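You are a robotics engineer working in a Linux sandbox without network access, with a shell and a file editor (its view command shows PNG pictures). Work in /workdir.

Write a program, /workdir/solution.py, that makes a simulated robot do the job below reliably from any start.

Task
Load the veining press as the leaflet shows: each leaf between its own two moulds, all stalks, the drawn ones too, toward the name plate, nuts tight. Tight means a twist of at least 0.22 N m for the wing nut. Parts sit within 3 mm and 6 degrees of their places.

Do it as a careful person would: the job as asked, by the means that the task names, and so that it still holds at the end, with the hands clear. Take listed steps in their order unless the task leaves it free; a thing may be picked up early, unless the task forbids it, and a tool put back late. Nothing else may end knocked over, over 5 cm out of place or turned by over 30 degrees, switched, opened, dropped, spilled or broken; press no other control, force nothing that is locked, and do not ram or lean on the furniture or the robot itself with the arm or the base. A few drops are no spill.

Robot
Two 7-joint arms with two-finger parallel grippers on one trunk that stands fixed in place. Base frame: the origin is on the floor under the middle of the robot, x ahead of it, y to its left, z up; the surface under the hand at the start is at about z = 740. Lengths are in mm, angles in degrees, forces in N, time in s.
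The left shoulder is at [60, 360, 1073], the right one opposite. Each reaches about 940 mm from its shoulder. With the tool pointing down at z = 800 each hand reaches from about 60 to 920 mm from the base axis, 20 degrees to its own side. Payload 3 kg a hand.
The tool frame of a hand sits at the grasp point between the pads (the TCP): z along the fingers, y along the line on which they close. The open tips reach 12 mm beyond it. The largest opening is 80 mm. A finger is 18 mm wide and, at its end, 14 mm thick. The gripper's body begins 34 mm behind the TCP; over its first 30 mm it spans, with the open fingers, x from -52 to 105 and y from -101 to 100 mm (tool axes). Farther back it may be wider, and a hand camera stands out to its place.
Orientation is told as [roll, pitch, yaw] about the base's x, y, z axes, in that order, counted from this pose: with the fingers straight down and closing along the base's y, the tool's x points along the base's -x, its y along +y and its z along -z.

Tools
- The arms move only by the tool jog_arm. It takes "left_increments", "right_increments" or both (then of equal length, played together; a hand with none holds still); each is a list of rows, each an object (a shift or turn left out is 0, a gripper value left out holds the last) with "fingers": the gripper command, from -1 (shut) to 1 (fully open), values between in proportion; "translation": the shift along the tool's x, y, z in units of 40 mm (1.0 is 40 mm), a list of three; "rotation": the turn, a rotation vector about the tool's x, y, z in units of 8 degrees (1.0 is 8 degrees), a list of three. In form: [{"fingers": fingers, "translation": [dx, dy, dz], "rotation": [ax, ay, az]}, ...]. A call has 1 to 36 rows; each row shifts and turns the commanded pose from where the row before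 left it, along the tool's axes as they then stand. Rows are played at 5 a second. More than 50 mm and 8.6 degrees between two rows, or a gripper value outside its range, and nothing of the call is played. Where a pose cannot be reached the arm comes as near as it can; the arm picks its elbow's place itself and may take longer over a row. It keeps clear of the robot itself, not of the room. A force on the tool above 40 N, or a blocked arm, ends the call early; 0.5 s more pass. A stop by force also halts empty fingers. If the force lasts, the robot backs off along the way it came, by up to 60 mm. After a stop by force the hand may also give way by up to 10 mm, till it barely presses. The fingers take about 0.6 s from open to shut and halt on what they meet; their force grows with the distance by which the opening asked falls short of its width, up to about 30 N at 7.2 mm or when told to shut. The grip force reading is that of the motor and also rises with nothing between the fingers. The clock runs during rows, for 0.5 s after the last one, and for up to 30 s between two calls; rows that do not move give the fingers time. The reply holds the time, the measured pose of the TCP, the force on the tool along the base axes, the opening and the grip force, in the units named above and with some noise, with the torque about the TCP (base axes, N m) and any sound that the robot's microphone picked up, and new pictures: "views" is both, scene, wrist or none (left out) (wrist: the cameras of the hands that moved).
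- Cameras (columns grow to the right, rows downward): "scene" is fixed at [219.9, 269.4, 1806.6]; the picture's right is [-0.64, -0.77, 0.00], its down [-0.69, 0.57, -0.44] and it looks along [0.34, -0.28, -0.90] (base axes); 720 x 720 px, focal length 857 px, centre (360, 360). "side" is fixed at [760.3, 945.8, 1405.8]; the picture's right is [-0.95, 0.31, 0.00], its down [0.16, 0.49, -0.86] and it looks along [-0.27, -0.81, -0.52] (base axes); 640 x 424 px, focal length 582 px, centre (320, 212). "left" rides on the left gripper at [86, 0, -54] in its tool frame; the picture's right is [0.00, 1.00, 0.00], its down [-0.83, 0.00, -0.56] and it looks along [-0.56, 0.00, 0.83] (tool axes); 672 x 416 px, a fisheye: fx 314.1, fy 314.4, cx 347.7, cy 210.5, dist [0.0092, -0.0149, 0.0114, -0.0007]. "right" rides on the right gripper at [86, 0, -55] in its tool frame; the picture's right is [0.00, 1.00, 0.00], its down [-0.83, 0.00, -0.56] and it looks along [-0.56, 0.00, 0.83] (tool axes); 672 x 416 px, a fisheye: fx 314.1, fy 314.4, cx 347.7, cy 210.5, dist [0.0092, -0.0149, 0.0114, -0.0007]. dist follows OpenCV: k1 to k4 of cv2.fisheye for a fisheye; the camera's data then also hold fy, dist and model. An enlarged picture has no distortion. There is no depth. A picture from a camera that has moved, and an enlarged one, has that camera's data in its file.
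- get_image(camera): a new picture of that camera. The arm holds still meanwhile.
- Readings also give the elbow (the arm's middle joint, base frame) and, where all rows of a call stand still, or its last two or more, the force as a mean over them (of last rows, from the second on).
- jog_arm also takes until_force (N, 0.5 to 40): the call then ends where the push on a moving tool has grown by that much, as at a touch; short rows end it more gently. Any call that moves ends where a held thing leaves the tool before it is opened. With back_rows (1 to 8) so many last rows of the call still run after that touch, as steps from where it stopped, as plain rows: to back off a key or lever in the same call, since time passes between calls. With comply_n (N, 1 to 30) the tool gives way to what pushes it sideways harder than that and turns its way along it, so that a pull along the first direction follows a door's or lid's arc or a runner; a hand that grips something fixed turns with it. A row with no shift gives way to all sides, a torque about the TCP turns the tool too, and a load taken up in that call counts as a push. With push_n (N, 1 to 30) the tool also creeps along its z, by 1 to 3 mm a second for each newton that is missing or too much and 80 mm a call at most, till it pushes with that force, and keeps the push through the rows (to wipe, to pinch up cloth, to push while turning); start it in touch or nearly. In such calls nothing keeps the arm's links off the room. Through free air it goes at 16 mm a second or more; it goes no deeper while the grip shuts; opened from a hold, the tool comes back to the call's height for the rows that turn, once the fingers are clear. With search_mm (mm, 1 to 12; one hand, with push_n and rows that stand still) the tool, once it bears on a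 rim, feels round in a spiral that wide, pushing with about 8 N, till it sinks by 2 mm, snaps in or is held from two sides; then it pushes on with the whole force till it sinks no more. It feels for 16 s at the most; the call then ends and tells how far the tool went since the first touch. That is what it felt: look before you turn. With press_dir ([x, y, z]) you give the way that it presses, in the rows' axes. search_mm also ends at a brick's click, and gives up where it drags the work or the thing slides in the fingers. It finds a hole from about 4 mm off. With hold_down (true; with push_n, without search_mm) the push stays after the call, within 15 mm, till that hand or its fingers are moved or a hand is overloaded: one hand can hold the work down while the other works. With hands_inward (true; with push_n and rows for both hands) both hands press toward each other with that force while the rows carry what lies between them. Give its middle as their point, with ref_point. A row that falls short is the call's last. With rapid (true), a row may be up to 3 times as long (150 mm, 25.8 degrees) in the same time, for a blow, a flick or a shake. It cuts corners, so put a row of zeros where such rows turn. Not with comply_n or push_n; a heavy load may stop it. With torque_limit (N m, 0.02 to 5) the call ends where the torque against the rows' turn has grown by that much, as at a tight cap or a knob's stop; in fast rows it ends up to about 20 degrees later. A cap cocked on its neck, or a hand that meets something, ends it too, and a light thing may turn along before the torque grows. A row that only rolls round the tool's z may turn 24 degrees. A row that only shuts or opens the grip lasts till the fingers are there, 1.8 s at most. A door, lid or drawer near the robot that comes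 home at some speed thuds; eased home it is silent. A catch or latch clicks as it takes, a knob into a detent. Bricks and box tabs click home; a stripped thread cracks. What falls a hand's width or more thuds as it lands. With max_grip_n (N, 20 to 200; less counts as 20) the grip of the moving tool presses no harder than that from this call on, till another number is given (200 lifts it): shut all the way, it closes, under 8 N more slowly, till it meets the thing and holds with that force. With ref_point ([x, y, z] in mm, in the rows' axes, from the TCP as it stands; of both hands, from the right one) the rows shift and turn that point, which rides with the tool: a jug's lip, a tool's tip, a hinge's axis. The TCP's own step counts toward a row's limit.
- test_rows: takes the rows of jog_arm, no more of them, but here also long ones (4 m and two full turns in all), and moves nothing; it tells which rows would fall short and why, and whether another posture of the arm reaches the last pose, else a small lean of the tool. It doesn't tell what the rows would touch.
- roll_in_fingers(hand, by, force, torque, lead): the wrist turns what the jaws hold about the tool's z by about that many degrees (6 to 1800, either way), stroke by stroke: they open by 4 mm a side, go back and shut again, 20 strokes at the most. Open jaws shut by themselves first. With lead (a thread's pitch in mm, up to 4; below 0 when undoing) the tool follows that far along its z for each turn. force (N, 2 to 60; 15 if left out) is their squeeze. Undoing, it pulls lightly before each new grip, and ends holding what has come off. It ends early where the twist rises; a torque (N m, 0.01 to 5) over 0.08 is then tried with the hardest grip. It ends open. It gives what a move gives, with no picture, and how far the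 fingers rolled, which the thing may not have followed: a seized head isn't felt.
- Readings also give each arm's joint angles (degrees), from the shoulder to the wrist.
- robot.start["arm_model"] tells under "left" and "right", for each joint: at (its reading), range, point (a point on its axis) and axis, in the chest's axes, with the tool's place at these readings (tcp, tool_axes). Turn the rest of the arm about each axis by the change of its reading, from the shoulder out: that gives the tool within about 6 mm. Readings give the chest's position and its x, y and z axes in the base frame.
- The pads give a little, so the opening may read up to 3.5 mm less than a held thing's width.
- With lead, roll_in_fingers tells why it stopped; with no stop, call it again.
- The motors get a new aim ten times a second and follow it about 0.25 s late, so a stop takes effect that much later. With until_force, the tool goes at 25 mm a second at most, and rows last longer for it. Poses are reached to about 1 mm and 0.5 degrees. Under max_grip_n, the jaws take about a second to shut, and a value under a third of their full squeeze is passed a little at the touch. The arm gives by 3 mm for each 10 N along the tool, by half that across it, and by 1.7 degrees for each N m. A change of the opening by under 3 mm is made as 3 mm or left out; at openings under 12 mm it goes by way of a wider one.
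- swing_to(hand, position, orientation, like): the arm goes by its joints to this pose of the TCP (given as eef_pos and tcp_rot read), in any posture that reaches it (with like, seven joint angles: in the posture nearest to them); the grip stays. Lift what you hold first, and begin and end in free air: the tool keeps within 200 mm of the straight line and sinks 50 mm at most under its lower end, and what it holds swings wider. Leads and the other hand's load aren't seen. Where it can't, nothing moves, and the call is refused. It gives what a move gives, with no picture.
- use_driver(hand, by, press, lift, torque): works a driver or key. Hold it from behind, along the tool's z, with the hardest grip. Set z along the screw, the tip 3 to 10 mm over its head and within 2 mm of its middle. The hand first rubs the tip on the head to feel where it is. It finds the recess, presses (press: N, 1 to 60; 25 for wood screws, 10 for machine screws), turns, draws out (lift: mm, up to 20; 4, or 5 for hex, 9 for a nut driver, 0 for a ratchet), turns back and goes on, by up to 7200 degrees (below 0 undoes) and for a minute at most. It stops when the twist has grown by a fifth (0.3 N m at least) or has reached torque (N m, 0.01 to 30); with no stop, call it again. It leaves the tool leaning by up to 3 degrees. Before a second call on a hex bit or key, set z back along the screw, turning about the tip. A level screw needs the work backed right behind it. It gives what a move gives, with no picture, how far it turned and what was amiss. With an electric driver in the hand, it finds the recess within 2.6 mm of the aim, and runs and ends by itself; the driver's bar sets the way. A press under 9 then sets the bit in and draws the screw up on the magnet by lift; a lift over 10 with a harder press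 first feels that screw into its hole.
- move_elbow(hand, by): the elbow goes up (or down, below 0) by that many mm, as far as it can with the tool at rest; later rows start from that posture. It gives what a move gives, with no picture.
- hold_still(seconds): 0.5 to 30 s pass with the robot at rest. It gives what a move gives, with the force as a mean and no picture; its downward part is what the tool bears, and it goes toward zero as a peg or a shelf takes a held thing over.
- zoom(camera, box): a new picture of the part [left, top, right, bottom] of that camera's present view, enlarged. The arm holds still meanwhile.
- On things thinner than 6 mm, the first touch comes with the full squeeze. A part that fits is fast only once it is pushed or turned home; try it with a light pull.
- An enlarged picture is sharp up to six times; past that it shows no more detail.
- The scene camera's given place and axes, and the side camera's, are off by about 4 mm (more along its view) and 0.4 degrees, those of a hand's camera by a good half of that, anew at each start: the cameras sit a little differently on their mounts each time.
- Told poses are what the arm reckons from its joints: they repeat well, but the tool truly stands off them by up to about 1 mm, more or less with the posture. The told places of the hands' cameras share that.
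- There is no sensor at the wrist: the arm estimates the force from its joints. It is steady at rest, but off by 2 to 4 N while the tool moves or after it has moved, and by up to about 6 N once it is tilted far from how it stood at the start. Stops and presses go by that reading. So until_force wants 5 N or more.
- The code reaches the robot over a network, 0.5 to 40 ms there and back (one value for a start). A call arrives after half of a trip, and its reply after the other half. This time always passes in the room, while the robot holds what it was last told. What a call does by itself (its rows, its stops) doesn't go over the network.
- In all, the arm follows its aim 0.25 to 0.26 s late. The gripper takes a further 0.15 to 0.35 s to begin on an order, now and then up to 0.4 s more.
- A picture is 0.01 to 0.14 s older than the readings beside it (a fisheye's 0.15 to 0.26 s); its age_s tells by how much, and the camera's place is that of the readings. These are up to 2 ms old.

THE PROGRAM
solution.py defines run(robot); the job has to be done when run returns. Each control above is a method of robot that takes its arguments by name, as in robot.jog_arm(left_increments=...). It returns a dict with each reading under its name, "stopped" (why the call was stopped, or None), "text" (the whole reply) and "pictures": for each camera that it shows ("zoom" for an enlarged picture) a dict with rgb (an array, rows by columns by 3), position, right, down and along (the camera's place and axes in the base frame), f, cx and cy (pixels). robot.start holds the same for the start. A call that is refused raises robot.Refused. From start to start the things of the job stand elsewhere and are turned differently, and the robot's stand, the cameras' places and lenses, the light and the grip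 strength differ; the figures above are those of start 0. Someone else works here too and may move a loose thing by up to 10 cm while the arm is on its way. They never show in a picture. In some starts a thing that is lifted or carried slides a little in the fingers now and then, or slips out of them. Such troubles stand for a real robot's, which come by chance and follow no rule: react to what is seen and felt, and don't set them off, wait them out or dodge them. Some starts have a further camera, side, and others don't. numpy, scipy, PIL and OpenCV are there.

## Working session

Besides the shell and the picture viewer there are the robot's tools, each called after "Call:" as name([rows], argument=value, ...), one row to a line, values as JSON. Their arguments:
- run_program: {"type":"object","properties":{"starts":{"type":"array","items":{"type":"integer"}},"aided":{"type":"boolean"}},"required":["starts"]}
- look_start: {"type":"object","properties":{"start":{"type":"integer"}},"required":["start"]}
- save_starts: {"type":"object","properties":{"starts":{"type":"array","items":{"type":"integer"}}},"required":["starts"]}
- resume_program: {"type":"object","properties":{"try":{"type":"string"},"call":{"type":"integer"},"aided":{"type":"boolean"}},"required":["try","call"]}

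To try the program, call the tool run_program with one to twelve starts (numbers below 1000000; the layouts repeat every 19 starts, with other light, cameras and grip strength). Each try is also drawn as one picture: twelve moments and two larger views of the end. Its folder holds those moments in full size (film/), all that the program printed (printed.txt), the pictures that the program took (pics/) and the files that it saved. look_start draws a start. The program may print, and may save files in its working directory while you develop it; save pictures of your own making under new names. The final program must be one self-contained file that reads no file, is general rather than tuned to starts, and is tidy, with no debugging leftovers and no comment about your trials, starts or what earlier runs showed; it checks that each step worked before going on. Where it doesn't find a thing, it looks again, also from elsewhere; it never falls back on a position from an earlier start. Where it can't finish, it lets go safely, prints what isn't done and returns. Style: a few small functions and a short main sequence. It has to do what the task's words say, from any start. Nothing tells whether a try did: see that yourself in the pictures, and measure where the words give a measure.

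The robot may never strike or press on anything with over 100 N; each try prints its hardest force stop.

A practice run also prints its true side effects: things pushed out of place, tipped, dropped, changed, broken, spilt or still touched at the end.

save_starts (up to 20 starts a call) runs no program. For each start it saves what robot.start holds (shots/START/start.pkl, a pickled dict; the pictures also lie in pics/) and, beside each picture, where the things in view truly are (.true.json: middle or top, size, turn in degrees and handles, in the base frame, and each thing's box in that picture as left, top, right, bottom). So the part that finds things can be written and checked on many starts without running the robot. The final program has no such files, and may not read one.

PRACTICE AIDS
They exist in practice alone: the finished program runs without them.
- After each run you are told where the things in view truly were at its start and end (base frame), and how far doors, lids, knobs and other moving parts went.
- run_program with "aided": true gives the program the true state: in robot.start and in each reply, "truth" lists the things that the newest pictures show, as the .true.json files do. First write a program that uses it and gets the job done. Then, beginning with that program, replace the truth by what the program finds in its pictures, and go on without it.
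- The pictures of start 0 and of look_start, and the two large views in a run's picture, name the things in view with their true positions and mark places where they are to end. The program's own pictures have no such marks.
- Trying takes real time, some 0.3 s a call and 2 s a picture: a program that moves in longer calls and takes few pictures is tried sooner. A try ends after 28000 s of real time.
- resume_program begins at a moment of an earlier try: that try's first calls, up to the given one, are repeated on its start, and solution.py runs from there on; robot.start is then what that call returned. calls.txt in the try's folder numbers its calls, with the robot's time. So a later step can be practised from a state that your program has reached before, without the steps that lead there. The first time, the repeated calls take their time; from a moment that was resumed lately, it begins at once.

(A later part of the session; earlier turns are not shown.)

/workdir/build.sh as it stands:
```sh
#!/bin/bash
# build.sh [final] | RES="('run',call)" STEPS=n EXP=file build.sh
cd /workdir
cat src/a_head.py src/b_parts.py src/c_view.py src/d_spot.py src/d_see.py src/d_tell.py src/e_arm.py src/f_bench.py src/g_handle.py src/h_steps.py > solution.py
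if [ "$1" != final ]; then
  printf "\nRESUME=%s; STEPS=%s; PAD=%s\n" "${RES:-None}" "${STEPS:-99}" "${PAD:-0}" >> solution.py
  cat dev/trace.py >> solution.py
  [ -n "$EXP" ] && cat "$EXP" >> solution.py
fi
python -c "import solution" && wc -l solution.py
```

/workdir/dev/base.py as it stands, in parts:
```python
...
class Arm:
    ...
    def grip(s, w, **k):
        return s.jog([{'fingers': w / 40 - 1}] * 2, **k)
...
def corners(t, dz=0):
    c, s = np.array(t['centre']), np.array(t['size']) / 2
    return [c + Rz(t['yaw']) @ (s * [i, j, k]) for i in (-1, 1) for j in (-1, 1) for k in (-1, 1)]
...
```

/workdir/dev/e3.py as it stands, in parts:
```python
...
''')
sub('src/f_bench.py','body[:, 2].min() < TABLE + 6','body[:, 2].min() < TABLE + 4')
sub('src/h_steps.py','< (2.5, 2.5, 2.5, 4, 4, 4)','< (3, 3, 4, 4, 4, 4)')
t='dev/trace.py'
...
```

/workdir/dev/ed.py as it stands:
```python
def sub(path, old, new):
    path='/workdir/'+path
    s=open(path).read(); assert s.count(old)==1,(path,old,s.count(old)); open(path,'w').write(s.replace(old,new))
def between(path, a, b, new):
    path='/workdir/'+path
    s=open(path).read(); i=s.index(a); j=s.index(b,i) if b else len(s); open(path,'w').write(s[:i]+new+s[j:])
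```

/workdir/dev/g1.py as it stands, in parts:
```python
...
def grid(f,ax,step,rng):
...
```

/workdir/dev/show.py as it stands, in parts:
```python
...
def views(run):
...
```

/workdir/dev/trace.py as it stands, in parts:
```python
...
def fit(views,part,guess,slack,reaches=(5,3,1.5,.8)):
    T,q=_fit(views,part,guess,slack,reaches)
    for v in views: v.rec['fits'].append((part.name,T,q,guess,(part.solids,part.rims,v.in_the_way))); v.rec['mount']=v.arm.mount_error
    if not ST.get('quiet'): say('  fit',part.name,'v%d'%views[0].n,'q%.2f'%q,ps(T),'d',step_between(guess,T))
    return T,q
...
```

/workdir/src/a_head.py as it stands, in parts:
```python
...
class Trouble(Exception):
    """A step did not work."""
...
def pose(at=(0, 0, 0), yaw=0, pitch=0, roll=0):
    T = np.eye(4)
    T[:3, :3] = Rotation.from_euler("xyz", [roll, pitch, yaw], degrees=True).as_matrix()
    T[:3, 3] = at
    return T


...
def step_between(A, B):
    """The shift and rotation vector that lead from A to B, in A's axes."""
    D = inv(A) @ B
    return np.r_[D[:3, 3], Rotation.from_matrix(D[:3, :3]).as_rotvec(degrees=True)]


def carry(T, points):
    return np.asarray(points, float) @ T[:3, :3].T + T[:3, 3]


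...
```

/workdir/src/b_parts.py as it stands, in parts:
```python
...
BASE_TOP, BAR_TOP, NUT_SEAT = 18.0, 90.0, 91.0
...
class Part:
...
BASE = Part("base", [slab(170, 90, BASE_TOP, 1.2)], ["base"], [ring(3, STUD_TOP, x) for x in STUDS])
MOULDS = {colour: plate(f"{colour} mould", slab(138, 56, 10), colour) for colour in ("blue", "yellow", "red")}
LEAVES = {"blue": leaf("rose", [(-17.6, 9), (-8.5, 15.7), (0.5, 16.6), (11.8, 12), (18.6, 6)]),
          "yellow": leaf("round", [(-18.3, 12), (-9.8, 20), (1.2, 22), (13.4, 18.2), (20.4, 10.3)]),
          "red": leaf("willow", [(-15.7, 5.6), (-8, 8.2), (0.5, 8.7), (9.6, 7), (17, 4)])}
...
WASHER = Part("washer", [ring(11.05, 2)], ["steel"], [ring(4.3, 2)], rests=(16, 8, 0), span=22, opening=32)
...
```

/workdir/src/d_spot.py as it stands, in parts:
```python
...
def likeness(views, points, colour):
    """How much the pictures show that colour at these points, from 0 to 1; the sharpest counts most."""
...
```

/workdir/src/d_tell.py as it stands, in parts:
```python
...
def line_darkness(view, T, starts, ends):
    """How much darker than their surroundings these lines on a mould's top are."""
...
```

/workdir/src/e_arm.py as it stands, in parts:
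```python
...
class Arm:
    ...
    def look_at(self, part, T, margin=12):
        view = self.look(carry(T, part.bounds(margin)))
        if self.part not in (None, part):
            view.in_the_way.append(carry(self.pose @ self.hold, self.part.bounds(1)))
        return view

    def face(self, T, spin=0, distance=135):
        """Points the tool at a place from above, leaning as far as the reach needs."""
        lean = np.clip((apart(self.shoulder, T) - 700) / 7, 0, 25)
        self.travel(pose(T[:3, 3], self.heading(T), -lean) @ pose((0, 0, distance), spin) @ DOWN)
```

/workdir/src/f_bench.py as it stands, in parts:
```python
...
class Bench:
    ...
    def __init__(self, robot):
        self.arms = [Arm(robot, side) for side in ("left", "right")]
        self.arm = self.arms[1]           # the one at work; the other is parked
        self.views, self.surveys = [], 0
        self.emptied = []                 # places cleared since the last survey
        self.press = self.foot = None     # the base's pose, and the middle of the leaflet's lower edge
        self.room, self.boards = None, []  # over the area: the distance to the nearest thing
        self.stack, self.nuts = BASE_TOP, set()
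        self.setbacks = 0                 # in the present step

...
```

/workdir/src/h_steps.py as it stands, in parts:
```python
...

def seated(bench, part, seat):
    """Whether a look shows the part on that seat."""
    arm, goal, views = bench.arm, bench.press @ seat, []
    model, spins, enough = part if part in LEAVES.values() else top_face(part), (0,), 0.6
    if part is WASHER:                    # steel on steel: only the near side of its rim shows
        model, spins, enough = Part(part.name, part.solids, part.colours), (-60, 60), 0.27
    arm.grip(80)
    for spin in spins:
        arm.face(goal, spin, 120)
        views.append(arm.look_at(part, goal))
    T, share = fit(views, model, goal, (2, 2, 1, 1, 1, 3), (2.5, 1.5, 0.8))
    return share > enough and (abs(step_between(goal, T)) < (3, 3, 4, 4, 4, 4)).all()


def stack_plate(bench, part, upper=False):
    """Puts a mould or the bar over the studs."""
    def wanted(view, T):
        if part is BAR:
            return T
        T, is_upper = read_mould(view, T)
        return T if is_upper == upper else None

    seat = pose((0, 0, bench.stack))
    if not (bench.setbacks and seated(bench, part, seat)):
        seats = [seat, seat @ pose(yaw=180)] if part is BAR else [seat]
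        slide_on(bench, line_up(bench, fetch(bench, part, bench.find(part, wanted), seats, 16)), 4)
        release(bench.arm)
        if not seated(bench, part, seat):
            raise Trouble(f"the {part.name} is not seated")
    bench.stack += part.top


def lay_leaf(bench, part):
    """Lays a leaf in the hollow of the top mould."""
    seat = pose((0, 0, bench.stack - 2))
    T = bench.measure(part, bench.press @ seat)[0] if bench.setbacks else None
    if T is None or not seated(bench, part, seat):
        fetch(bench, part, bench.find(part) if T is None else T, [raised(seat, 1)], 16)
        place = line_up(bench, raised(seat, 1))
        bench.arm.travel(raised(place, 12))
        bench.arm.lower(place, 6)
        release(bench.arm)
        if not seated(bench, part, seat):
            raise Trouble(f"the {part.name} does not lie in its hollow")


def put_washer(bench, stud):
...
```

```bash
cd /workdir/dev && cat > t_seat.py <<'EOF'
from show import *
def top_face(part): return Part(part.name, [part.corners[part.corners[:, 2] > part.top - 0.1]], part.colours, part.rims)
for run in ['040_start103','039_start102']:
    V=views(run); last=None
    for i,r in enumerate(V.recs):
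        F=[f for f in r['fits'] if f[0]=='press']
        if F and (last is None or last!=i-1):
            last=i; n,T,q,g,b=max(F,key=lambda f:f[2]); h=np.vstack(b[0])[:,2].max()
            if not 20<h<=78 or i>90: continue
            vs=[V[i],V[i+1]]; out=[]
            for dz in (0,10,5,-8):
                goal=T@pose((0,0,h-10+dz)); P,q=fit(vs,top_face(MOULDS['red']),goal,(2,2,1,1,1,3),(2.5,1.5,.8))
                out.append(f"{dz}: q{q:.2f} {step_between(goal,P)[:3].round(1)}")
            print(i,h,' | '.join(out))
EOF
python t_seat.py
```

```text
29 28.0 0: q0.94 [0.3 1.  1.3] | 10: q0.55 [ 0.4 -2.2 -0.8] | 5: q0.89 [ 0.1  1.9 -1. ] | -8: q0.64 [-0.2 -1.3  0.4]
35 28.0 0: q0.88 [ 0.8 -0.3  0.6] | 10: q0.71 [ 1.2 -2.1  0.9] | 5: q0.86 [ 0.8 -0.2 -3.4] | -8: q0.74 [0.9 1.5 2. ]
42 38.0 0: q0.87 [-0.1  0.1  1.1] | 10: q0.86 [-0.2  0.1 -3.5] | 5: q0.80 [-0.4  0.4 -1.1] | -8: q0.80 [-0.2  0.2  3.5]
48 48.0 0: q0.93 [0.3 1.6 0.2] | 10: q0.33 [-0.1 -0.   0.2] | 5: q0.87 [-0.   2.2 -2.3] | -8: q0.54 [ 0.2  0.9 -0.1]
54 48.0 0: q0.92 [-0.1  0.1  0. ] | 10: q0.56 [-0.6 -0.2 -1.1] | 5: q0.87 [-0.4  0.1 -3. ] | -8: q0.63 [ 0.3  0.1 -0.2]
60 58.0 0: q0.89 [0.9 0.2 0. ] | 10: q0.49 [ 1.1 -1.  -0.6] | 5: q0.80 [ 1.1 -0.4 -3. ] | -8: q0.59 [1.2 1.2 1.1]
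66 68.0 0: q0.90 [-0.1  1.7  0.6] | 10: q0.38 [0.1 1.1 0.2] | 5: q0.88 [ 0.2  2.1 -2.4] | -8: q0.51 [-0.3  0.7  0.6]
72 68.0 0: q0.91 [-0.9  0.2  0.2] | 10: q0.51 [-1.2 -0.4 -0.3] | 5: q0.89 [-1.1 -0.1 -3.1] | -8: q0.53 [-0.8 -0.5  0.6]
81 78.0 0: q0.85 [-0.6  0.1  0.1] | 10: q0.43 [ 0.8 -1.3 -1.3] | 5: q0.88 [-0.4 -0.5 -3.4] | -8: q0.49 [-0.4 -1.2  0.8]
86 78.0 0: q0.93 [-0.7  0.1  0.1] | 10: q0.42 [-1.4 -0.4 -0.1] | 5: q0.95 [-1.  -0.1 -3.7] | -8: q0.48 [-1.  -0.3  0.2]
30 28.0 0: q0.95 [0.2 1.4 1.1] | 10: q0.70 [-0.6  0.6 -0.9] | 5: q0.91 [0.8 2.9 0.4] | -8: q0.78 [-0.9 -0.5  1.8]
36 28.0 0: q0.90 [0.7 0.4 0.6] | 10: q0.61 [1.1 1.4 1.4] | 5: q0.91 [ 0.7  0.2 -3.5] | -8: q0.71 [ 0.6 -1.5  2.3]
44 28.0 0: q0.51 [-0.2  0.7  0.2] | 10: q0.89 [-0.3 -0.7  0.7] | 5: q0.83 [0.1 0.5 2.7] | -8: q0.53 [ 0.1 -0.5 -0.2]
50 38.0 0: q0.85 [-0.7 -0.3  0.9] | 10: q0.84 [-0.6 -0.2 -3.6] | 5: q0.78 [-0.8 -0.2 -1.7] | -8: q0.87 [-0.8 -0.1  4.5]
56 48.0 0: q0.96 [0.3 2.2 0.1] | 10: q0.44 [-0.5  2.1 -0.6] | 5: q0.87 [ 0.2  2.5 -2.1] | -8: q0.70 [-0.9  2.   0.8]
62 48.0 0: q0.94 [ 0.7 -0.   0.1] | 10: q0.42 [ 0.9  0.3 -1. ] | 5: q0.92 [ 0.8  0.1 -3.6] | -8: q0.69 [0.3 0.6 0.4]
69 58.0 0: q0.90 [-0.8  0.2  0.1] | 10: q0.43 [-0.8 -0.2 -0.4] | 5: q0.81 [-0.7 -0.1 -3.5] | -8: q0.59 [-0.7 -2.4  1.1]
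75 68.0 0: q0.91 [0.3 0.9 0.4] | 10: q0.51 [-0.1  2.9 -0.1] | 5: q0.88 [ 0.4  2.  -2.2] | -8: q0.66 [0.  0.3 0.7]
81 68.0 0: q0.92 [0.8 0.1 0.1] | 10: q0.49 [ 0.8  0.8 -0.7] | 5: q0.91 [ 0.8 -0.2 -3.6] | -8: q0.47 [ 1.   0.3 -0.2]
90 78.0 0: q0.89 [-0.3 -1.2  0.3] | 10: q0.37 [ 0.2 -0.  -0.2] | 5: q0.81 [ 0.1 -2.5 -2.1] | -8: q0.60 [0.3 2.1 0.9]
```

```bash
cd /workdir/dev && cat > e4.py <<'EOF'
from ed import *
h='src/h_steps.py'
between(h,'def seated','def stack_plate','''def seated(bench, part, seat):
    """Whether a look shows the part's edges on that seat, and what lies under it hidden."""
    arm, goal, views = bench.arm, bench.press @ seat, []
    model, spins, enough = part if part in LEAVES.values() else top_face(part), (0,), 0.6
    if part is WASHER:                    # steel on steel: only the near side of its rim shows
        model, spins, enough = Part(part.name, part.solids, part.colours), (-60, 60), 0.27
    arm.grip(80)
    for spin in spins:
        arm.face(goal, spin, 120)
        views.append(arm.look_at(part, goal))
    middle = carry(goal, grid(np.linspace(-4, 4, 9), np.linspace(-8, 8, 9), 0))
    if part is not WASHER and likeness(views, middle, bench.topmost.colours[0]).mean() > 0.25:
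        return False
    T, share = fit(views, model, goal, (2, 2, 1, 1, 1, 3), (2.5, 1.5, 0.8))
    return share > enough and (abs(step_between(goal, T)) < (3, 3, 4, 4, 4, 4)).all()


''')
sub(h,"    bench.stack += part.top\n","    bench.topmost, bench.stack = part, bench.stack + part.top\n")
sub(h,'''            raise Trouble(f"the {part.name} does not lie in its hollow")
''','''            raise Trouble(f"the {part.name} does not lie in its hollow")
    bench.topmost = part
''')
sub('src/f_bench.py',"        self.stack, self.nuts = BASE_TOP, set()\n","        self.topmost, self.stack, self.nuts = BASE, BASE_TOP, set()\n")
EOF
python e4.py; cat > t_cov.py <<'EOF'
from show import *
order=['base','blue','rose','blue','yellow','round','yellow','red','willow','red','steel']
for run in ['040_start103','039_start102','040_start105']:
    V=views(run); out=[]
    for i,r in enumerate(V.recs):
        for n,T,q,g,b in r['fits'][-1:]:
            top=len(b[0])==1 and np.ptp(b[0][0][:,2])<.2 and n!='washer' and not(n=='press bar' and g[2,3]<800 or g[2,3]>850)
            if (top or 'leaf' in n and 760<g[2,3]<810) and r['width']>70:
                mid=carry(g,grid(np.linspace(-4,4,9),np.linspace(-8,8,9),0))
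                out.append(f"{i} {n} z{g[2,3]:.0f}: "+' '.join(f"{c}{l:.2f}" for c in dict.fromkeys(order) for l in [likeness([V[i]],mid,c).mean()] if l>.02))
    print(run); print('\n'.join(out[:14]))
EOF
python t_cov.py
```

```text
040_start103
26 blue mould z759: blue1.00
32 rose leaf z766: rose1.00 round0.03
38 blue mould z769: blue1.00
45 yellow mould z779: yellow1.00
51 round leaf z787: round0.99
57 yellow mould z789: yellow1.00
63 red mould z799: red1.00
69 willow leaf z806: rose0.08 willow0.94
75 red mould z809: red1.00
89 press bar z819: base0.03 blue0.02 steel0.99
039_start102
27 blue mould z759: blue1.00
33 rose leaf z766: rose1.00 round0.03
39 blue mould z768: blue1.00
46 blue mould z769: blue1.00
53 yellow mould z779: yellow0.97
59 round leaf z787: rose0.04 round0.97
65 yellow mould z789: yellow0.95
72 red mould z799: red1.00
78 willow leaf z807: rose0.09 willow0.93
84 red mould z808: red1.00
106 press bar z819: base0.11 steel1.00
040_start105
24 blue mould z759: blue1.00
30 rose leaf z766: rose1.00 round0.02
39 blue mould z769: rose1.00 round0.04
46 yellow mould z779: yellow0.83
52 round leaf z786: round0.99
59 round leaf z784: round0.99
60 round leaf z784: round1.00
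65 round leaf z786: round0.99
72 round leaf z785: round0.99
73 round leaf z785: round1.00
78 round leaf z786: round1.00
85 round leaf z785: round0.99
86 round leaf z785: round0.99
91 round leaf z787: round1.00
```

```bash
cd /workdir && ./build.sh
```

```text
1324 solution.py
```

Call:
run_program(starts=[105,109,110])

```text
start 105: the program ran to its end; ended at 1429 s after 1018 calls; force stops 1, the hardest at 40 N; side effects: none; picture: runs/041_start105/film.png
truly, at the start (base frame, mm): veining press base middle [518.0, 235.0, 789.0], turned -29.0 degrees; blue lower mould middle [625.0, 443.0, 745.0], turned -69.0 degrees; wired rose leaf middle [702.0, 157.0, 755.0], turned -100.0 degrees; blue upper mould middle [738.0, -52.0, 745.0], turned -83.0 degrees; yellow lower mould middle [749.0, 435.0, 745.0], turned -94.0 degrees; wired round leaf middle [729.0, 303.0, 755.0], turned -100.0 degrees; yellow upper mould middle [539.0, -8.0, 745.0], turned -60.0 degrees; red lower mould middle [438.0, 411.0, 745.0], turned 120.0 degrees; wired willow leaf middle [715.0, 230.0, 755.0], turned -100.0 degrees; red upper mould middle [649.0, -36.0, 745.0], turned -85.0 degrees; press bar middle [815.0, 196.0, 746.0], turned -90.0 degrees; washer middle [816.0, 416.0, 757.0], turned -90.0 degrees; washer middle [816.0, 16.0, 757.0], turned -90.0 degrees; wing nut middle [816.0, 355.0, 759.0], turned -90.0 degrees; wing nut middle [816.0, -45.0, 759.0], turned -90.0 degrees; cork block middle [733.0, 227.0, 747.0], turned -100.0 degrees
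truly, at the end (base frame, mm): veining press base middle [516.0, 237.0, 789.0], turned -29.0 degrees; blue lower mould middle [517.0, 236.0, 763.0], turned -30.0 degrees; wired rose leaf middle [506.0, 219.0, 766.0], turned -29.0 degrees; blue upper mould middle [516.0, 237.0, 773.0], turned -29.0 degrees; yellow lower mould middle [517.0, 236.0, 783.0], turned -29.0 degrees; wired round leaf middle [506.0, 218.0, 786.0], turned -30.0 degrees; yellow upper mould middle [517.0, 236.0, 793.0], turned -29.0 degrees; red lower mould middle [516.0, 236.0, 802.0], turned -29.0 degrees; wired willow leaf middle [507.0, 219.0, 805.0], turned -29.0 degrees; red upper mould middle [516.0, 236.0, 812.0], turned -29.0 degrees; press bar middle [517.0, 236.0, 823.0], turned -29.0 degrees; washer middle [471.0, 262.0, 830.0], turned -132.0 degrees; washer middle [562.0, 211.0, 830.0], turned -131.0 degrees; wing nut middle [471.0, 262.0, 842.0], turned -141.0 degrees; wing nut middle [562.0, 211.0, 842.0], turned 36.0 degrees; wreath arc middle [555.0, -445.0, 751.0], turned 0.0 degrees
.9
[839 1168s]   fit press v130 q0.81 [516.2 236.5 739.8] y-29.3 t0.0 d [-2.   0.9 -0.2  0.   0.  -0.3]
[839 1168s]   fit press v130 q0.83 [516.2 236.5 739.8] y-29.3 t0.0 d [-2.   0.9 -0.2  0.   0.  -0.3]
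[841 1169s]   fit wing nut v132 q0.93 [443.3 267.6 869.9] y-16.1 t0.2 d [ 0.2  0.1  0.1 -0.2  0.1  0.4]
[841 1169s]   fit wing nut v132 q1.00 [443.6 268.1 869.5] y-16.5 t0.7 d [ 0.3  0.8 -0.3  0.2 -0.4 -0. ]
[847 1178s] lower touch 0.8 at [561.4 210.4 856.2] aim [561.5 210.5 855.4]
[848 1185s] press_down {} to [561.7 210.4 854.7] w38.9 F[-0.9 -2.1  3.9] 
[856 1203s] grip_wings z 835.1 (834.9) w3.3 []
[863 1215s] grip_wings z 834.3 (834.3) w3.1 ['3.3/0.1']
[870 1226s] grip_wings z 833.7 (833.7) w3.3 ['3.1/0.0']
[877 1237s] grip_wings z 833.1 (833.1) w3.3 ['3.3/0.1']
[884 1248s] grip_wings z 834.1 (832.5) w3.1 ['3.3/0.0']
Setback: the fingers miss the wings of the nut
[910 1287s] candidates nut board [[768, -318], [812, -18], [698, 182], [808, 380], [716, 290]]
[924 1309s] measure_boards ['[815.5 -20.  739.9] y89.9 t0.0', '[816.1 380.1 739.9] y-269.9 t0.0']
[930 1316s]   fit press v141 q0.73 [515.9 236.5 740.5] y-29.2 t0.0 d [-0.2 -0.2  0.5 -0.  -0.   0.1]
[930 1316s]   fit press v141 q0.72 [515.9 236.4 740.5] y-29.2 t0.0 d [-0.2 -0.2  0.5 -0.  -0.   0.2]
[940 1328s] nut_pose v143 q0.96 [561.6 211.2 831.6] y-151.3 t0.4
[940 1328s] measure wing nut v143 [561.6 211.2 831.6] y-151.3 t0.4 q0.96
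[944 1336s] grip_wings z 831.7 (831.6) w3.1 ['3.1/-0.1']
[963 1355s] grip_wings z 831.2 (831.1) w3.1 ['3.1/0.0']
[979 1368s] run_down from [561.6 211.2 831.6] y-151.3 t0.0 strokes ['3.3/0.4', '3.3/0.4', '4.4/0.5', '5.3/0.5']
[979 1368s] ===== 16 fasten_nut -52.0
[989 1381s] nut_pose v146 q0.97 [471.  262.1 830.5] y-141.0 t0.2
[989 1381s] measure wing nut v146 [471.  262.1 830.5] y-141.0 t0.2 q0.97
[992 1388s] jog stopped in row 7 (left hand): the force on the tool passed its limit at 40 N (the readings are from after the stop); the commanded pose is now the mea
[993 1389s] grip_wings z 830.6 (830.5) w3.3 []
[997 1394s] run_down from [471.  262.1 830.5] y-141.0 t0.0 strokes ['6.6/0.6']
[997 1394s] ===== 17 fasten_nut 52.0
[998 1396s] park left twisted [-141.5, 59.3, 128.3, 152.7, -43.8, 78.0, 17.3]
[1009 1414s] nut_pose v149 q0.97 [561.8 211.3 830.8] y38.1 t0.3
[1009 1414s] measure wing nut v149 [561.8 211.3 830.8] y38.1 t0.3 q0.98
[1013 1422s] grip_wings z 830.7 (830.8) w3.1 []
[1017 1426s] run_down from [561.8 211.3 830.8] y38.1 t0.0 strokes ['5.7/0.6']
END real 1247 s

start 109: the program ran to its end; ended at 1551 s after 1078 calls; force stops 0; side effects: none; picture: runs/041_start109/film.png
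truly, at the start (base frame, mm): veining press base middle [540.0, -7.0, 789.0], turned 71.0 degrees; blue lower mould middle [584.0, 268.0, 745.0], turned -97.0 degrees; wired rose leaf middle [680.0, -44.0, 755.0], turned -90.0 degrees; blue upper mould middle [669.0, -164.0, 745.0], turned -95.0 degrees; yellow lower mould middle [682.0, 251.0, 745.0], turned -88.0 degrees; wired round leaf middle [680.0, 104.0, 755.0], turned -90.0 degrees; yellow upper mould middle [463.0, -194.0, 745.0], turned -76.0 degrees; red lower mould middle [419.0, 250.0, 745.0], turned -58.0 degrees; wired willow leaf middle [680.0, 30.0, 755.0], turned -90.0 degrees; red upper mould middle [563.0, -233.0, 745.0], turned -91.0 degrees; press bar middle [762.0, 37.0, 746.0], turned -92.0 degrees; washer middle [760.0, 285.0, 757.0], turned -87.0 degrees; washer middle [757.0, -150.0, 757.0], turned -91.0 degrees; wing nut middle [763.0, 224.0, 759.0], turned -87.0 degrees; wing nut middle [744.0, -214.0, 754.0], turned 83.0 degrees; red rose pick middle [677.0, -477.0, 769.0], turned -90.0 degrees
truly, at the end (base frame, mm): veining press base middle [540.0, -7.0, 789.0], turned 72.0 degrees; blue lower mould middle [540.0, -6.0, 763.0], turned 72.0 degrees; wired rose leaf middle [558.0, -13.0, 766.0], turned 72.0 degrees; blue upper mould middle [540.0, -7.0, 773.0], turned 72.0 degrees; yellow lower mould middle [540.0, -7.0, 783.0], turned 72.0 degrees; wired round leaf middle [559.0, -14.0, 786.0], turned 72.0 degrees; yellow upper mould middle [541.0, -6.0, 793.0], turned 71.0 degrees; red lower mould middle [540.0, -6.0, 802.0], turned 71.0 degrees; wired willow leaf middle [558.0, -13.0, 805.0], turned 71.0 degrees; red upper mould middle [540.0, -7.0, 812.0], turned 71.0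 degrees; press bar middle [540.0, -7.0, 823.0], turned -108.0 degrees; washer middle [524.0, -56.0, 830.0], turned -141.0 degrees; washer middle [556.0, 43.0, 830.0], turned -24.0 degrees; wing nut middle [524.0, -56.0, 842.0], turned -177.0 degrees; wing nut middle [556.0, 43.0, 842.0], turned -157.0 degrees; wreath arc middle [505.0, -595.0, 751.0], turned 0.0 degrees
7 755.6] y-180.2 t50.0 w-123 goal [544.  252.  747.6] y-150.0 t28.0 w-67 lean 37
[901 1282s]   fit wing nut v147 q0.90 [406.5 143.9 751.4] y87.3 t114.9 d [-0.1 -0.1  0.3  0.1 -0.1 -0.2]
[904 1286s] lower touch 2.6 at [390.  144.2 755. ] aim [390.2 143.8 752.4]
[907 1291s] take wing nut w 38.7
[909 1292s]   fit wing nut v148 q0.82 [406.2 144.2 881.6] y87.8 t116.1 d [-0.1 -0.1 -0.1  1.3  0.  -0.2]
[909 1292s]   fit wing nut v148 q0.93 [406.4 144.3 879.8] y88.5 t115.3 d [-0.3 -1.9  0.4  0.4  0.3 -0.5]
[932 1330s] nut_pose v149 q0.99 [546.4 247.4 739.6] y29.6 t0.2
[932 1330s] measure wing nut v149 [546.4 247.4 739.6] y29.6 t0.2 q0.99
[933 1330s] plan 569 grips: left grip [546.3 247.4 759. ] y-60.4 t0.0 w-47 goal [556.6  41.6 837.4] y-18.8 t0.0 w-76 lean 0
[939 1342s]   fit wing nut v152 q1.00 [546.2 247.7 740. ] y29.6 t0.3 d [-0.   0.4  0.  -0.2  0.  -0. ]
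[944 1350s] take wing nut w 38.9
[950 1358s]   fit press v153 q0.68 [539.4  -7.6 740.9] y71.3 t0.0 d [-0.1  0.4  0.9 -0.  -0.   0.1]
[950 1358s]   fit press v153 q0.68 [539.4  -7.6 740.9] y71.3 t0.0 d [-0.1  0.4  0.9 -0.  -0.   0.1]
[952 1359s]   fit wing nut v155 q1.00 [612.4 -41.7 871.3] y-212.4 t0.3 d [-0.1  0.1 -0.1 -0.3  0.3  0.3]
[952 1359s]   fit wing nut v155 q1.00 [612.6 -41.6 871.2] y-212.5 t0.5 d [-0.1 -0.1 -0.3 -0.3  0.5  0.1]
[959 1375s] press_down {} to [556.7  42.2 855.4] w38.9 F[3.3 0.3 3.5] 
[967 1393s] grip_wings z 835.8 (836.0) w3.2 []
[974 1405s] grip_wings z 834.8 (835.0) w3.1 ['3.2/0.1']
[981 1416s] grip_wings z 834.2 (834.2) w3.2 ['3.1/0.2']
[988 1427s] grip_wings z 833.7 (833.6) w3.1 ['3.1/0.1']
[995 1438s] grip_wings z 833.0 (833.1) w3.1 ['3.1/0.0']
[1002 1449s] grip_wings z 832.5 (832.4) w3.1 ['3.1/0.1']
[1021 1468s] grip_wings z 831.6 (831.9) w3.1 ['3.1/0.2']
[1037 1481s] run_down from [556.1  41.6 836. ] y-124.6 t0.0 strokes ['3.2/0.4', '3.2/0.5', '3.2/0.6', '5.6/0.6']
[1037 1481s] ===== 16 fasten_nut -52.0
[1049 1500s] nut_pose v156 q0.96 [523.4 -56.1 830.7] y-176.3 t0.1
[1049 1500s] measure wing nut v156 [523.4 -56.1 830.7] y-176.3 t0.1 q0.96
[1053 1509s] grip_wings z 830.6 (830.7) w3.1 []
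[1057 1514s] run_down from [523.4 -56.1 830.7] y-176.3 t0.0 strokes ['6.5/0.5']
[1057 1514s] ===== 17 fasten_nut 52.0
[1069 1535s] nut_pose v159 q0.95 [556.4  42.2 830.7] y22.9 t0.2
[1069 1535s] measure wing nut v159 [556.4  42.2 830.7] y22.9 t0.2 q0.95
[1073 1543s] grip_wings z 831.4 (830.7) w3.1 []
[1077 1548s] run_down from [556.4  42.2 830.7] y22.9 t0.0 strokes ['6.5/0.8']
END real 1297 s

start 110: the program ran to its end; ended at 1481 s after 1054 calls; force stops 0; side effects: none; picture: runs/041_start110/film.png
truly, at the start (base frame, mm): veining press base middle [393.0, 113.0, 789.0], turned -169.0 degrees; blue lower mould middle [570.0, 210.0, 745.0], turned -100.0 degrees; wired rose leaf middle [675.0, 17.0, 755.0], turned -91.0 degrees; blue upper mould middle [682.0, -189.0, 745.0], turned -90.0 degrees; yellow lower mould middle [682.0, 333.0, 745.0], turned -90.0 degrees; wired round leaf middle [678.0, 165.0, 755.0], turned -91.0 degrees; yellow upper mould middle [485.0, -160.0, 745.0], turned -84.0 degrees; red lower mould middle [429.0, 320.0, 745.0], turned -99.0 degrees; wired willow leaf middle [676.0, 91.0, 755.0], turned -91.0 degrees; red upper mould middle [598.0, -128.0, 745.0], turned -96.0 degrees; press bar middle [760.0, 85.0, 746.0], turned -96.0 degrees; washer middle [765.0, 301.0, 757.0], turned -91.0 degrees; washer middle [754.0, -96.0, 757.0], turned -93.0 degrees; wing nut middle [752.0, 264.0, 753.0], turned 161.0 degrees; wing nut middle [751.0, -157.0, 759.0], turned -93.0 degrees; cork block middle [694.0, 91.0, 747.0], turned -91.0 degrees
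truly, at the end (base frame, mm): veining press base middle [393.0, 114.0, 789.0], turned -169.0 degrees; blue lower mould middle [393.0, 113.0, 763.0], turned -169.0 degrees; wired rose leaf middle [389.0, 134.0, 766.0], turned -169.0 degrees; blue upper mould middle [393.0, 114.0, 773.0], turned -169.0 degrees; yellow lower mould middle [394.0, 114.0, 783.0], turned -169.0 degrees; wired round leaf middle [390.0, 133.0, 786.0], turned -169.0 degrees; yellow upper mould middle [394.0, 114.0, 793.0], turned -169.0 degrees; red lower mould middle [394.0, 114.0, 803.0], turned -169.0 degrees; wired willow leaf middle [390.0, 133.0, 806.0], turned -169.0 degrees; red upper mould middle [394.0, 114.0, 813.0], turned -169.0 degrees; press bar middle [394.0, 114.0, 824.0], turned -169.0 degrees; washer middle [445.0, 124.0, 830.0], turned -151.0 degrees; washer middle [343.0, 104.0, 831.0], turned -27.0 degrees; wing nut middle [752.0, 264.0, 753.0], turned 161.0 degrees; wing nut middle [444.0, 124.0, 842.0], turned -6.0 degrees; nut board middle [764.0, 265.0, 748.0], turned -91.0 degrees
3 q0.86 [393.2 113.2 741.1] y-169.2 t0.0 d [-0.1 -0.   1.1  0.  -0.  -0.1]
[889 1260s] candidates wing nut [[752, 258]]
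[904 1279s] nut_pose v145 q0.95 [747.4 256.1 759.8] y-182.6 t130.2
[904 1279s] measure wing nut v145 [747.4 256.1 759.8] y-182.6 t130.2 q0.95
[904 1279s] plan 0 grips: none
[904 1279s] plan 0 grips: none
Setback: the wing nut is out of reach
[923 1304s] candidates nut board [[750, -132], [674, 140], [766, 264], [652, 32], [638, 182]]
[934 1321s] measure_boards ['[ 752.4 -132.2  739.7] y87.8 t0.0', '[764.2 264.8 740.1] y88.4 t0.0']
[940 1328s]   fit press v155 q0.86 [393.3 113.3 741.1] y-169.2 t0.0 d [-0.1 -0.1  1.1  0.  -0.   0. ]
[940 1328s]   fit press v155 q0.85 [393.3 113.3 741.1] y-169.2 t0.0 d [-0.1 -0.1  1.1  0.  -0.   0. ]
[940 1328s] candidates wing nut [[744, 268]]
[955 1348s] nut_pose v157 q0.94 [747.5 256.  760.1] y-182.6 t130.1
[955 1348s] measure wing nut v157 [747.5 256.  760.1] y-182.6 t130.1 q0.94
[955 1348s] plan 0 grips: none
[955 1348s] plan 0 grips: none
Setback: the wing nut is out of reach
[974 1373s] candidates nut board [[750, -132], [764, 264], [656, 142], [670, 32]]
[982 1386s] measure_boards ['[ 752.2 -132.1  739.7] y87.7 t0.0', '[763.9 264.8 740. ] y88.5 t0.0']
[988 1393s]   fit press v166 q0.85 [393.2 113.1 741.2] y-169.1 t0.0 d [ 0.2  0.1  1.2  0.  -0.   0.1]
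[988 1393s]   fit press v166 q0.85 [393.2 113.1 741.2] y-169.1 t0.0 d [ 0.2  0.2  1.2  0.  -0.   0. ]
[988 1393s] candidates wing nut [[752, 258]]
[1003 1412s] nut_pose v168 q0.95 [747.5 256.  759.9] y-2.6 t130.1
[1003 1412s] measure wing nut v168 [747.5 256.  759.9] y-2.6 t130.1 q0.95
[1003 1412s] plan 0 grips: none
[1003 1412s] plan 0 grips: none
Setback: the wing nut is out of reach
[1022 1438s] candidates nut board [[750, -132], [764, 264], [656, 140], [654, 30]]
[1030 1451s] measure_boards ['[ 752.2 -131.9  739.7] y87.7 t0.0', '[764.1 264.9 740. ] y88.4 t0.0']
[1036 1458s]   fit press v177 q0.85 [393.2 113.1 741.2] y-169.2 t0.0 d [-0.   0.1  1.2  0.  -0.  -0. ]
[1036 1458s]   fit press v177 q0.85 [393.2 113.1 741.2] y-169.2 t0.0 d [-0.   0.1  1.2  0.  -0.  -0. ]
[1036 1458s] candidates wing nut [[752, 258]]
[1051 1476s] nut_pose v179 q0.96 [747.5 255.9 759.9] y-2.8 t130.1
[1051 1476s] measure wing nut v179 [747.5 255.9 759.9] y-2.8 t130.1 q0.96
[1051 1476s] plan 0 grips: none
[1051 1476s] plan 0 grips: none
Setback: the wing nut is out of reach
Stopped: too many setbacks. Not done: wing nut, last check of a nut, last check of a nut
END real 1172 s
```

```bash
cd /workdir && cat > dev/ev.sh <<'EOF'
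#!/bin/bash
for r in /workdir/runs/$1*; do echo "## $r"; cut -c1-175 $r/printed.txt | grep -E "=====|Setback|Stopped|Error|Traceback|pull |touch [0-9]*[2-9]\.|touch 1[0-9]|short|SOUND|stopped|search|plan .*t(15|28|33|114)\.0 w[-0-9]* lean" | awk '/=====/{s=$0;next}{if(s){print s;s=""};print}' | head -${2:-30}; done
EOF
chmod +x dev/ev.sh; dev/ev.sh 041 22; python dev/show.py 041_start110 "[145,146,147]" 3 500
```

```text
## /workdir/runs/041_start105
[152 204s] ===== 3 stack_plate blue mould True
[173 234s]   short right [ 0.6 20.6 -0.2  0.1 -0.1  0.1] [547.4 309.1 890.4] y-208.9 t0.1 F [ 0.6 -1.6 -1.1]
[410 574s] ===== 10 stack_plate press bar
[450 628s] pull cork block by 18
[458 639s] pull press bar by 40
[765 1052s] ===== 15 fasten_nut 52.0
Setback: the fingers miss the wings of the nut
[979 1368s] ===== 16 fasten_nut -52.0
[992 1388s] jog stopped in row 7 (left hand): the force on the tool passed its limit at 40 N (the readings are from after the stop); the commanded pose is now the mea
## /workdir/runs/041_start109
[309 439s] ===== 7 stack_plate red mould
Setback: the drawing on a mould cannot be read
Setback: the drawing on a mould cannot be read
[494 691s] ===== 10 stack_plate press bar
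[534 750s] pull cork block by 34
[544 772s] pull press bar by 36
[837 1176s] ===== 15 fasten_nut 52.0
[855 1201s] plan 31 grips: right grip [ 748.8 -214.8  760.4] y-7.0 t0.0 w19 goal [408.  144.  752.1] y-90.0 t114.0 w-123 lean 3
[864 1215s] lower touch 2.7 at [ 749.1 -214.7  760.3] aim [ 748.6 -214.8  757.6]
[896 1271s] plan 76 grips: right grip [390.5 143.7 755.6] y-180.2 t50.0 w-123 goal [544.  252.  747.6] y-150.0 t28.0 w-67 lean 37
[904 1286s] lower touch 2.6 at [390.  144.2 755. ] aim [390.2 143.8 752.4]
## /workdir/runs/041_start110
[422 608s] ===== 10 stack_plate press bar
[464 671s] pull cork block by 31
[470 679s] lower touch 3.2 at [753.9  86.2 765. ] aim [747.6  86.4 761.8]
[472 682s] pull press bar by 34
[501 719s] lower touch 5.5 at [408.2 115.9 840.2] aim [407.3 116.2 834.7]
[502 737s] press_down {'search_mm': 2} to [407.  116.2 833.7] w32.0 F[-6.5  3.8  4.8] None
[791 1122s] ===== 15 fasten_nut 52.0
Setback: the wing nut is out of reach
Setback: the wing nut is out of reach
Setback: the wing nut is out of reach
Setback: the wing nut is out of reach
Setback: the wing nut is out of reach
Setback: the wing nut is out of reach
Stopped: too many setbacks. Not done: wing nut, last check of a nut, last check of a nut
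```

View /tmp/a.png

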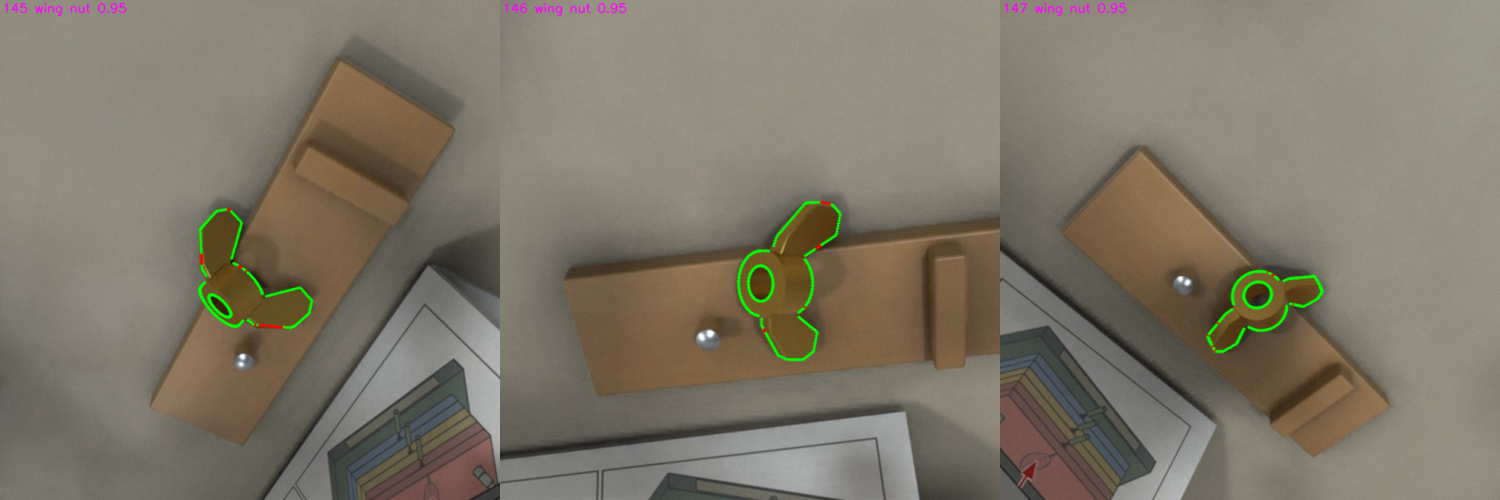

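```bash
cd /workdir && cut -c1-150 runs/041_start109/printed.txt | sed -n '/===== 7 /,/===== 8 /p' | grep -v "fit press" | head -24; cat > dev/t_rm.py <<'EOF'
from show import *
import glob
def marks(view,T):
    roots = np.repeat([(0, y) for y in (-15.7, -8.6, -1.7, 5.2)], 2, axis=0)
    tips = [np.tile([(-spread, 8), (spread, 8)], (4, 1)) for spread in range(5, 19)]
    ways = [T, T @ pose(yaw=180)]
    stalks = np.array([line_darkness(view, way, [(0, -23.5)], [(0, -27)]) for way in ways])
    veins = np.array([max(line_darkness(view, way, roots + 0.3 * t, roots + 0.85 * t) for t in tips) for way in ways])
    return stalks,veins
for run in sys.argv[1:]:
    V=views(run); print(run)
    for i,r in enumerate(V.recs):
        F=[f for f in r['fits'] if 'mould' in f[0] and f[1][2,3]<745 and f[2]>.65]
        if F and r['width']>75 and r['pose'][2,3]>850:
            n,T,q,g,b=max(F,key=lambda f:f[2]); s,v=marks(V[i],T); print(' ',i,n,T[:2,3].round(),s,v,'%.2f'%abs(np.diff(s+v))[0])
EOF
cd dev; python t_rm.py 041_start109 041_start110 041_start105 040_start103
```

```text
[309 439s] ===== 7 stack_plate red mould
[309 439s] candidates red mould [[564, -232], [420, 250]]
[313 444s] measure red mould v58 [ 562.9 -233.4  740.3] y88.9 t0.0 q1.00
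[313 444s] read_mould upper True [ 562.9 -233.4  740.3] y-91.1 t0.0
[319 454s] measure red mould v59 [419.1 250.1 740.5] y-238.7 t0.4 q1.00
Setback: the drawing on a mould cannot be read
[347 486s] candidates red mould [[418, 250], [564, -232]]
[353 497s] measure red mould v67 [419.5 250.1 740.6] y-238.8 t0.4 q1.00
Setback: the drawing on a mould cannot be read
[381 528s] candidates red mould [[562, -234], [418, 252]]
[385 532s] measure red mould v75 [ 563.1 -233.4  740.4] y88.9 t0.0 q1.00
[385 532s] read_mould upper True [ 563.1 -233.4  740.4] y-91.1 t0.0
[391 542s] measure red mould v76 [419.5 250.1 740.4] y-238.7 t0.4 q1.00
[391 542s] read_mould upper False [419.5 250.1 740.4] y-58.7 t0.4
[392 542s] plan 36 grips: left grip [414.2 258.8 754.4] y-58.7 t0.4 w-43 goal [540.1  -6.9 798.5] y71.5 t0.0 w110 lean 0
[397 548s]   fit red mould v77 q0.99 [419.1 250.4 740.8] y-58.7 t0.3 d [-0.4 -0.2  0.3 -0.   0.1  0.1]
[402 556s] take red mould w 55.8
[410 566s]   fit red mould v80 q1.00 [622.8 -14.  876.1] y71.7 t0.3 d [ 0.1 -0.1  0.2  0.1  0.   0. ]
[410 566s]   fit red mould v80 q1.00 [622.8 -14.  876.2] y71.7 t0.3 d [ 0.1 -0.1  0.2  0.1  0.1  0. ]
[423 588s]   fit red mould v81 q0.86 [539.2  -6.7 799.8] y71.2 t0.6 d [ 0.8  1.3  0.9 -0.6 -0.1  0.1]
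[423 588s] ===== 8 lay_leaf willow leaf
041_start109
  21 blue mould [584. 267.] [ 0.01 -0.01] [0.01 0.15] 0.12
  33 blue mould [ 669. -164.] [0.01 0.46] [0.   0.16] 0.61
  39 yellow mould [ 463. -195.] [0.   0.52] [0.01 0.14] 0.65
  40 yellow mould [682. 250.] [ 0.01 -0.02] [0.02 0.2 ] 0.15
  52 yellow mould [ 463. -195.] [-0.    0.52] [0.   0.13] 0.65
  58 red mould [ 563. -233.] [0.   0.34] [0.02 0.1 ] 0.41
  59 red mould [419. 250.] [ 0.01 -0.04] [0.01 0.09] 0.03
  67 red mould [419. 250.] [ 0.01 -0.04] [0.01 0.09] 0.03
  75 red mould [ 563. -233.] [0.   0.36] [0.02 0.1 ] 0.43
  76 red mould [419. 250.] [ 0.01 -0.03] [0.01 0.09] 0.04
  88 red mould [ 563. -234.] [-0.    0.35] [0.02 0.1 ] 0.43
041_start110
  21 blue mould [569. 210.] [0.01 0.01] [0.  0.1] 0.09
  33 blue mould [ 681. -189.] [-0.    0.44] [0.   0.12] 0.56
  39 yellow mould [ 485. -160.] [-0.    0.51] [0.   0.12] 0.63
  40 yellow mould [682. 332.] [ 0.01 -0.  ] [0.02 0.15] 0.12
  52 yellow mould [ 485. -160.] [-0.    0.49] [0.   0.12] 0.61
  58 red mould [429. 319.] [ 0.01 -0.  ] [0.01 0.09] 0.07
  70 red mould [ 598. -128.] [-0.    0.35] [0.02 0.07] 0.40
041_start105
  19 blue mould [625. 443.] [0.01 0.01] [0.01 0.18] 0.17
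  31 blue mould [737. -52.] [-0.    0.46] [0.   0.12] 0.58
  37 yellow mould [538.  -8.] [-0.    0.51] [0.   0.13] 0.63
  38 yellow mould [749. 435.] [0.01 0.  ] [0.02 0.25] 0.21
  50 yellow mould [539.  -8.] [0.   0.43] [0.   0.09] 0.51
  56 red mould [438. 411.] [-0.01  0.02] [0.12 0.01] 0.08
  68 red mould [648. -36.] [0.   0.35] [0.02 0.07] 0.40
040_start103
  21 blue mould [576. 391.] [ 0.02 -0.02] [0.   0.12] 0.07
  33 blue mould [ 694. -151.] [0.   0.44] [0.  0.1] 0.54
  39 yellow mould [437. -57.] [-0.    0.47] [0.  0.1] 0.57
  40 yellow mould [686. 390.] [ 0.02 -0.01] [0.01 0.15] 0.11
  52 yellow mould [437. -57.] [0.  0.5] [0.  0.1] 0.59
  58 red mould [449. 348.] [0.03 0.02] [0.09 0.01] 0.08
  70 red mould [ 591. -127.] [-0.    0.33] [0.02 0.05] 0.37
```

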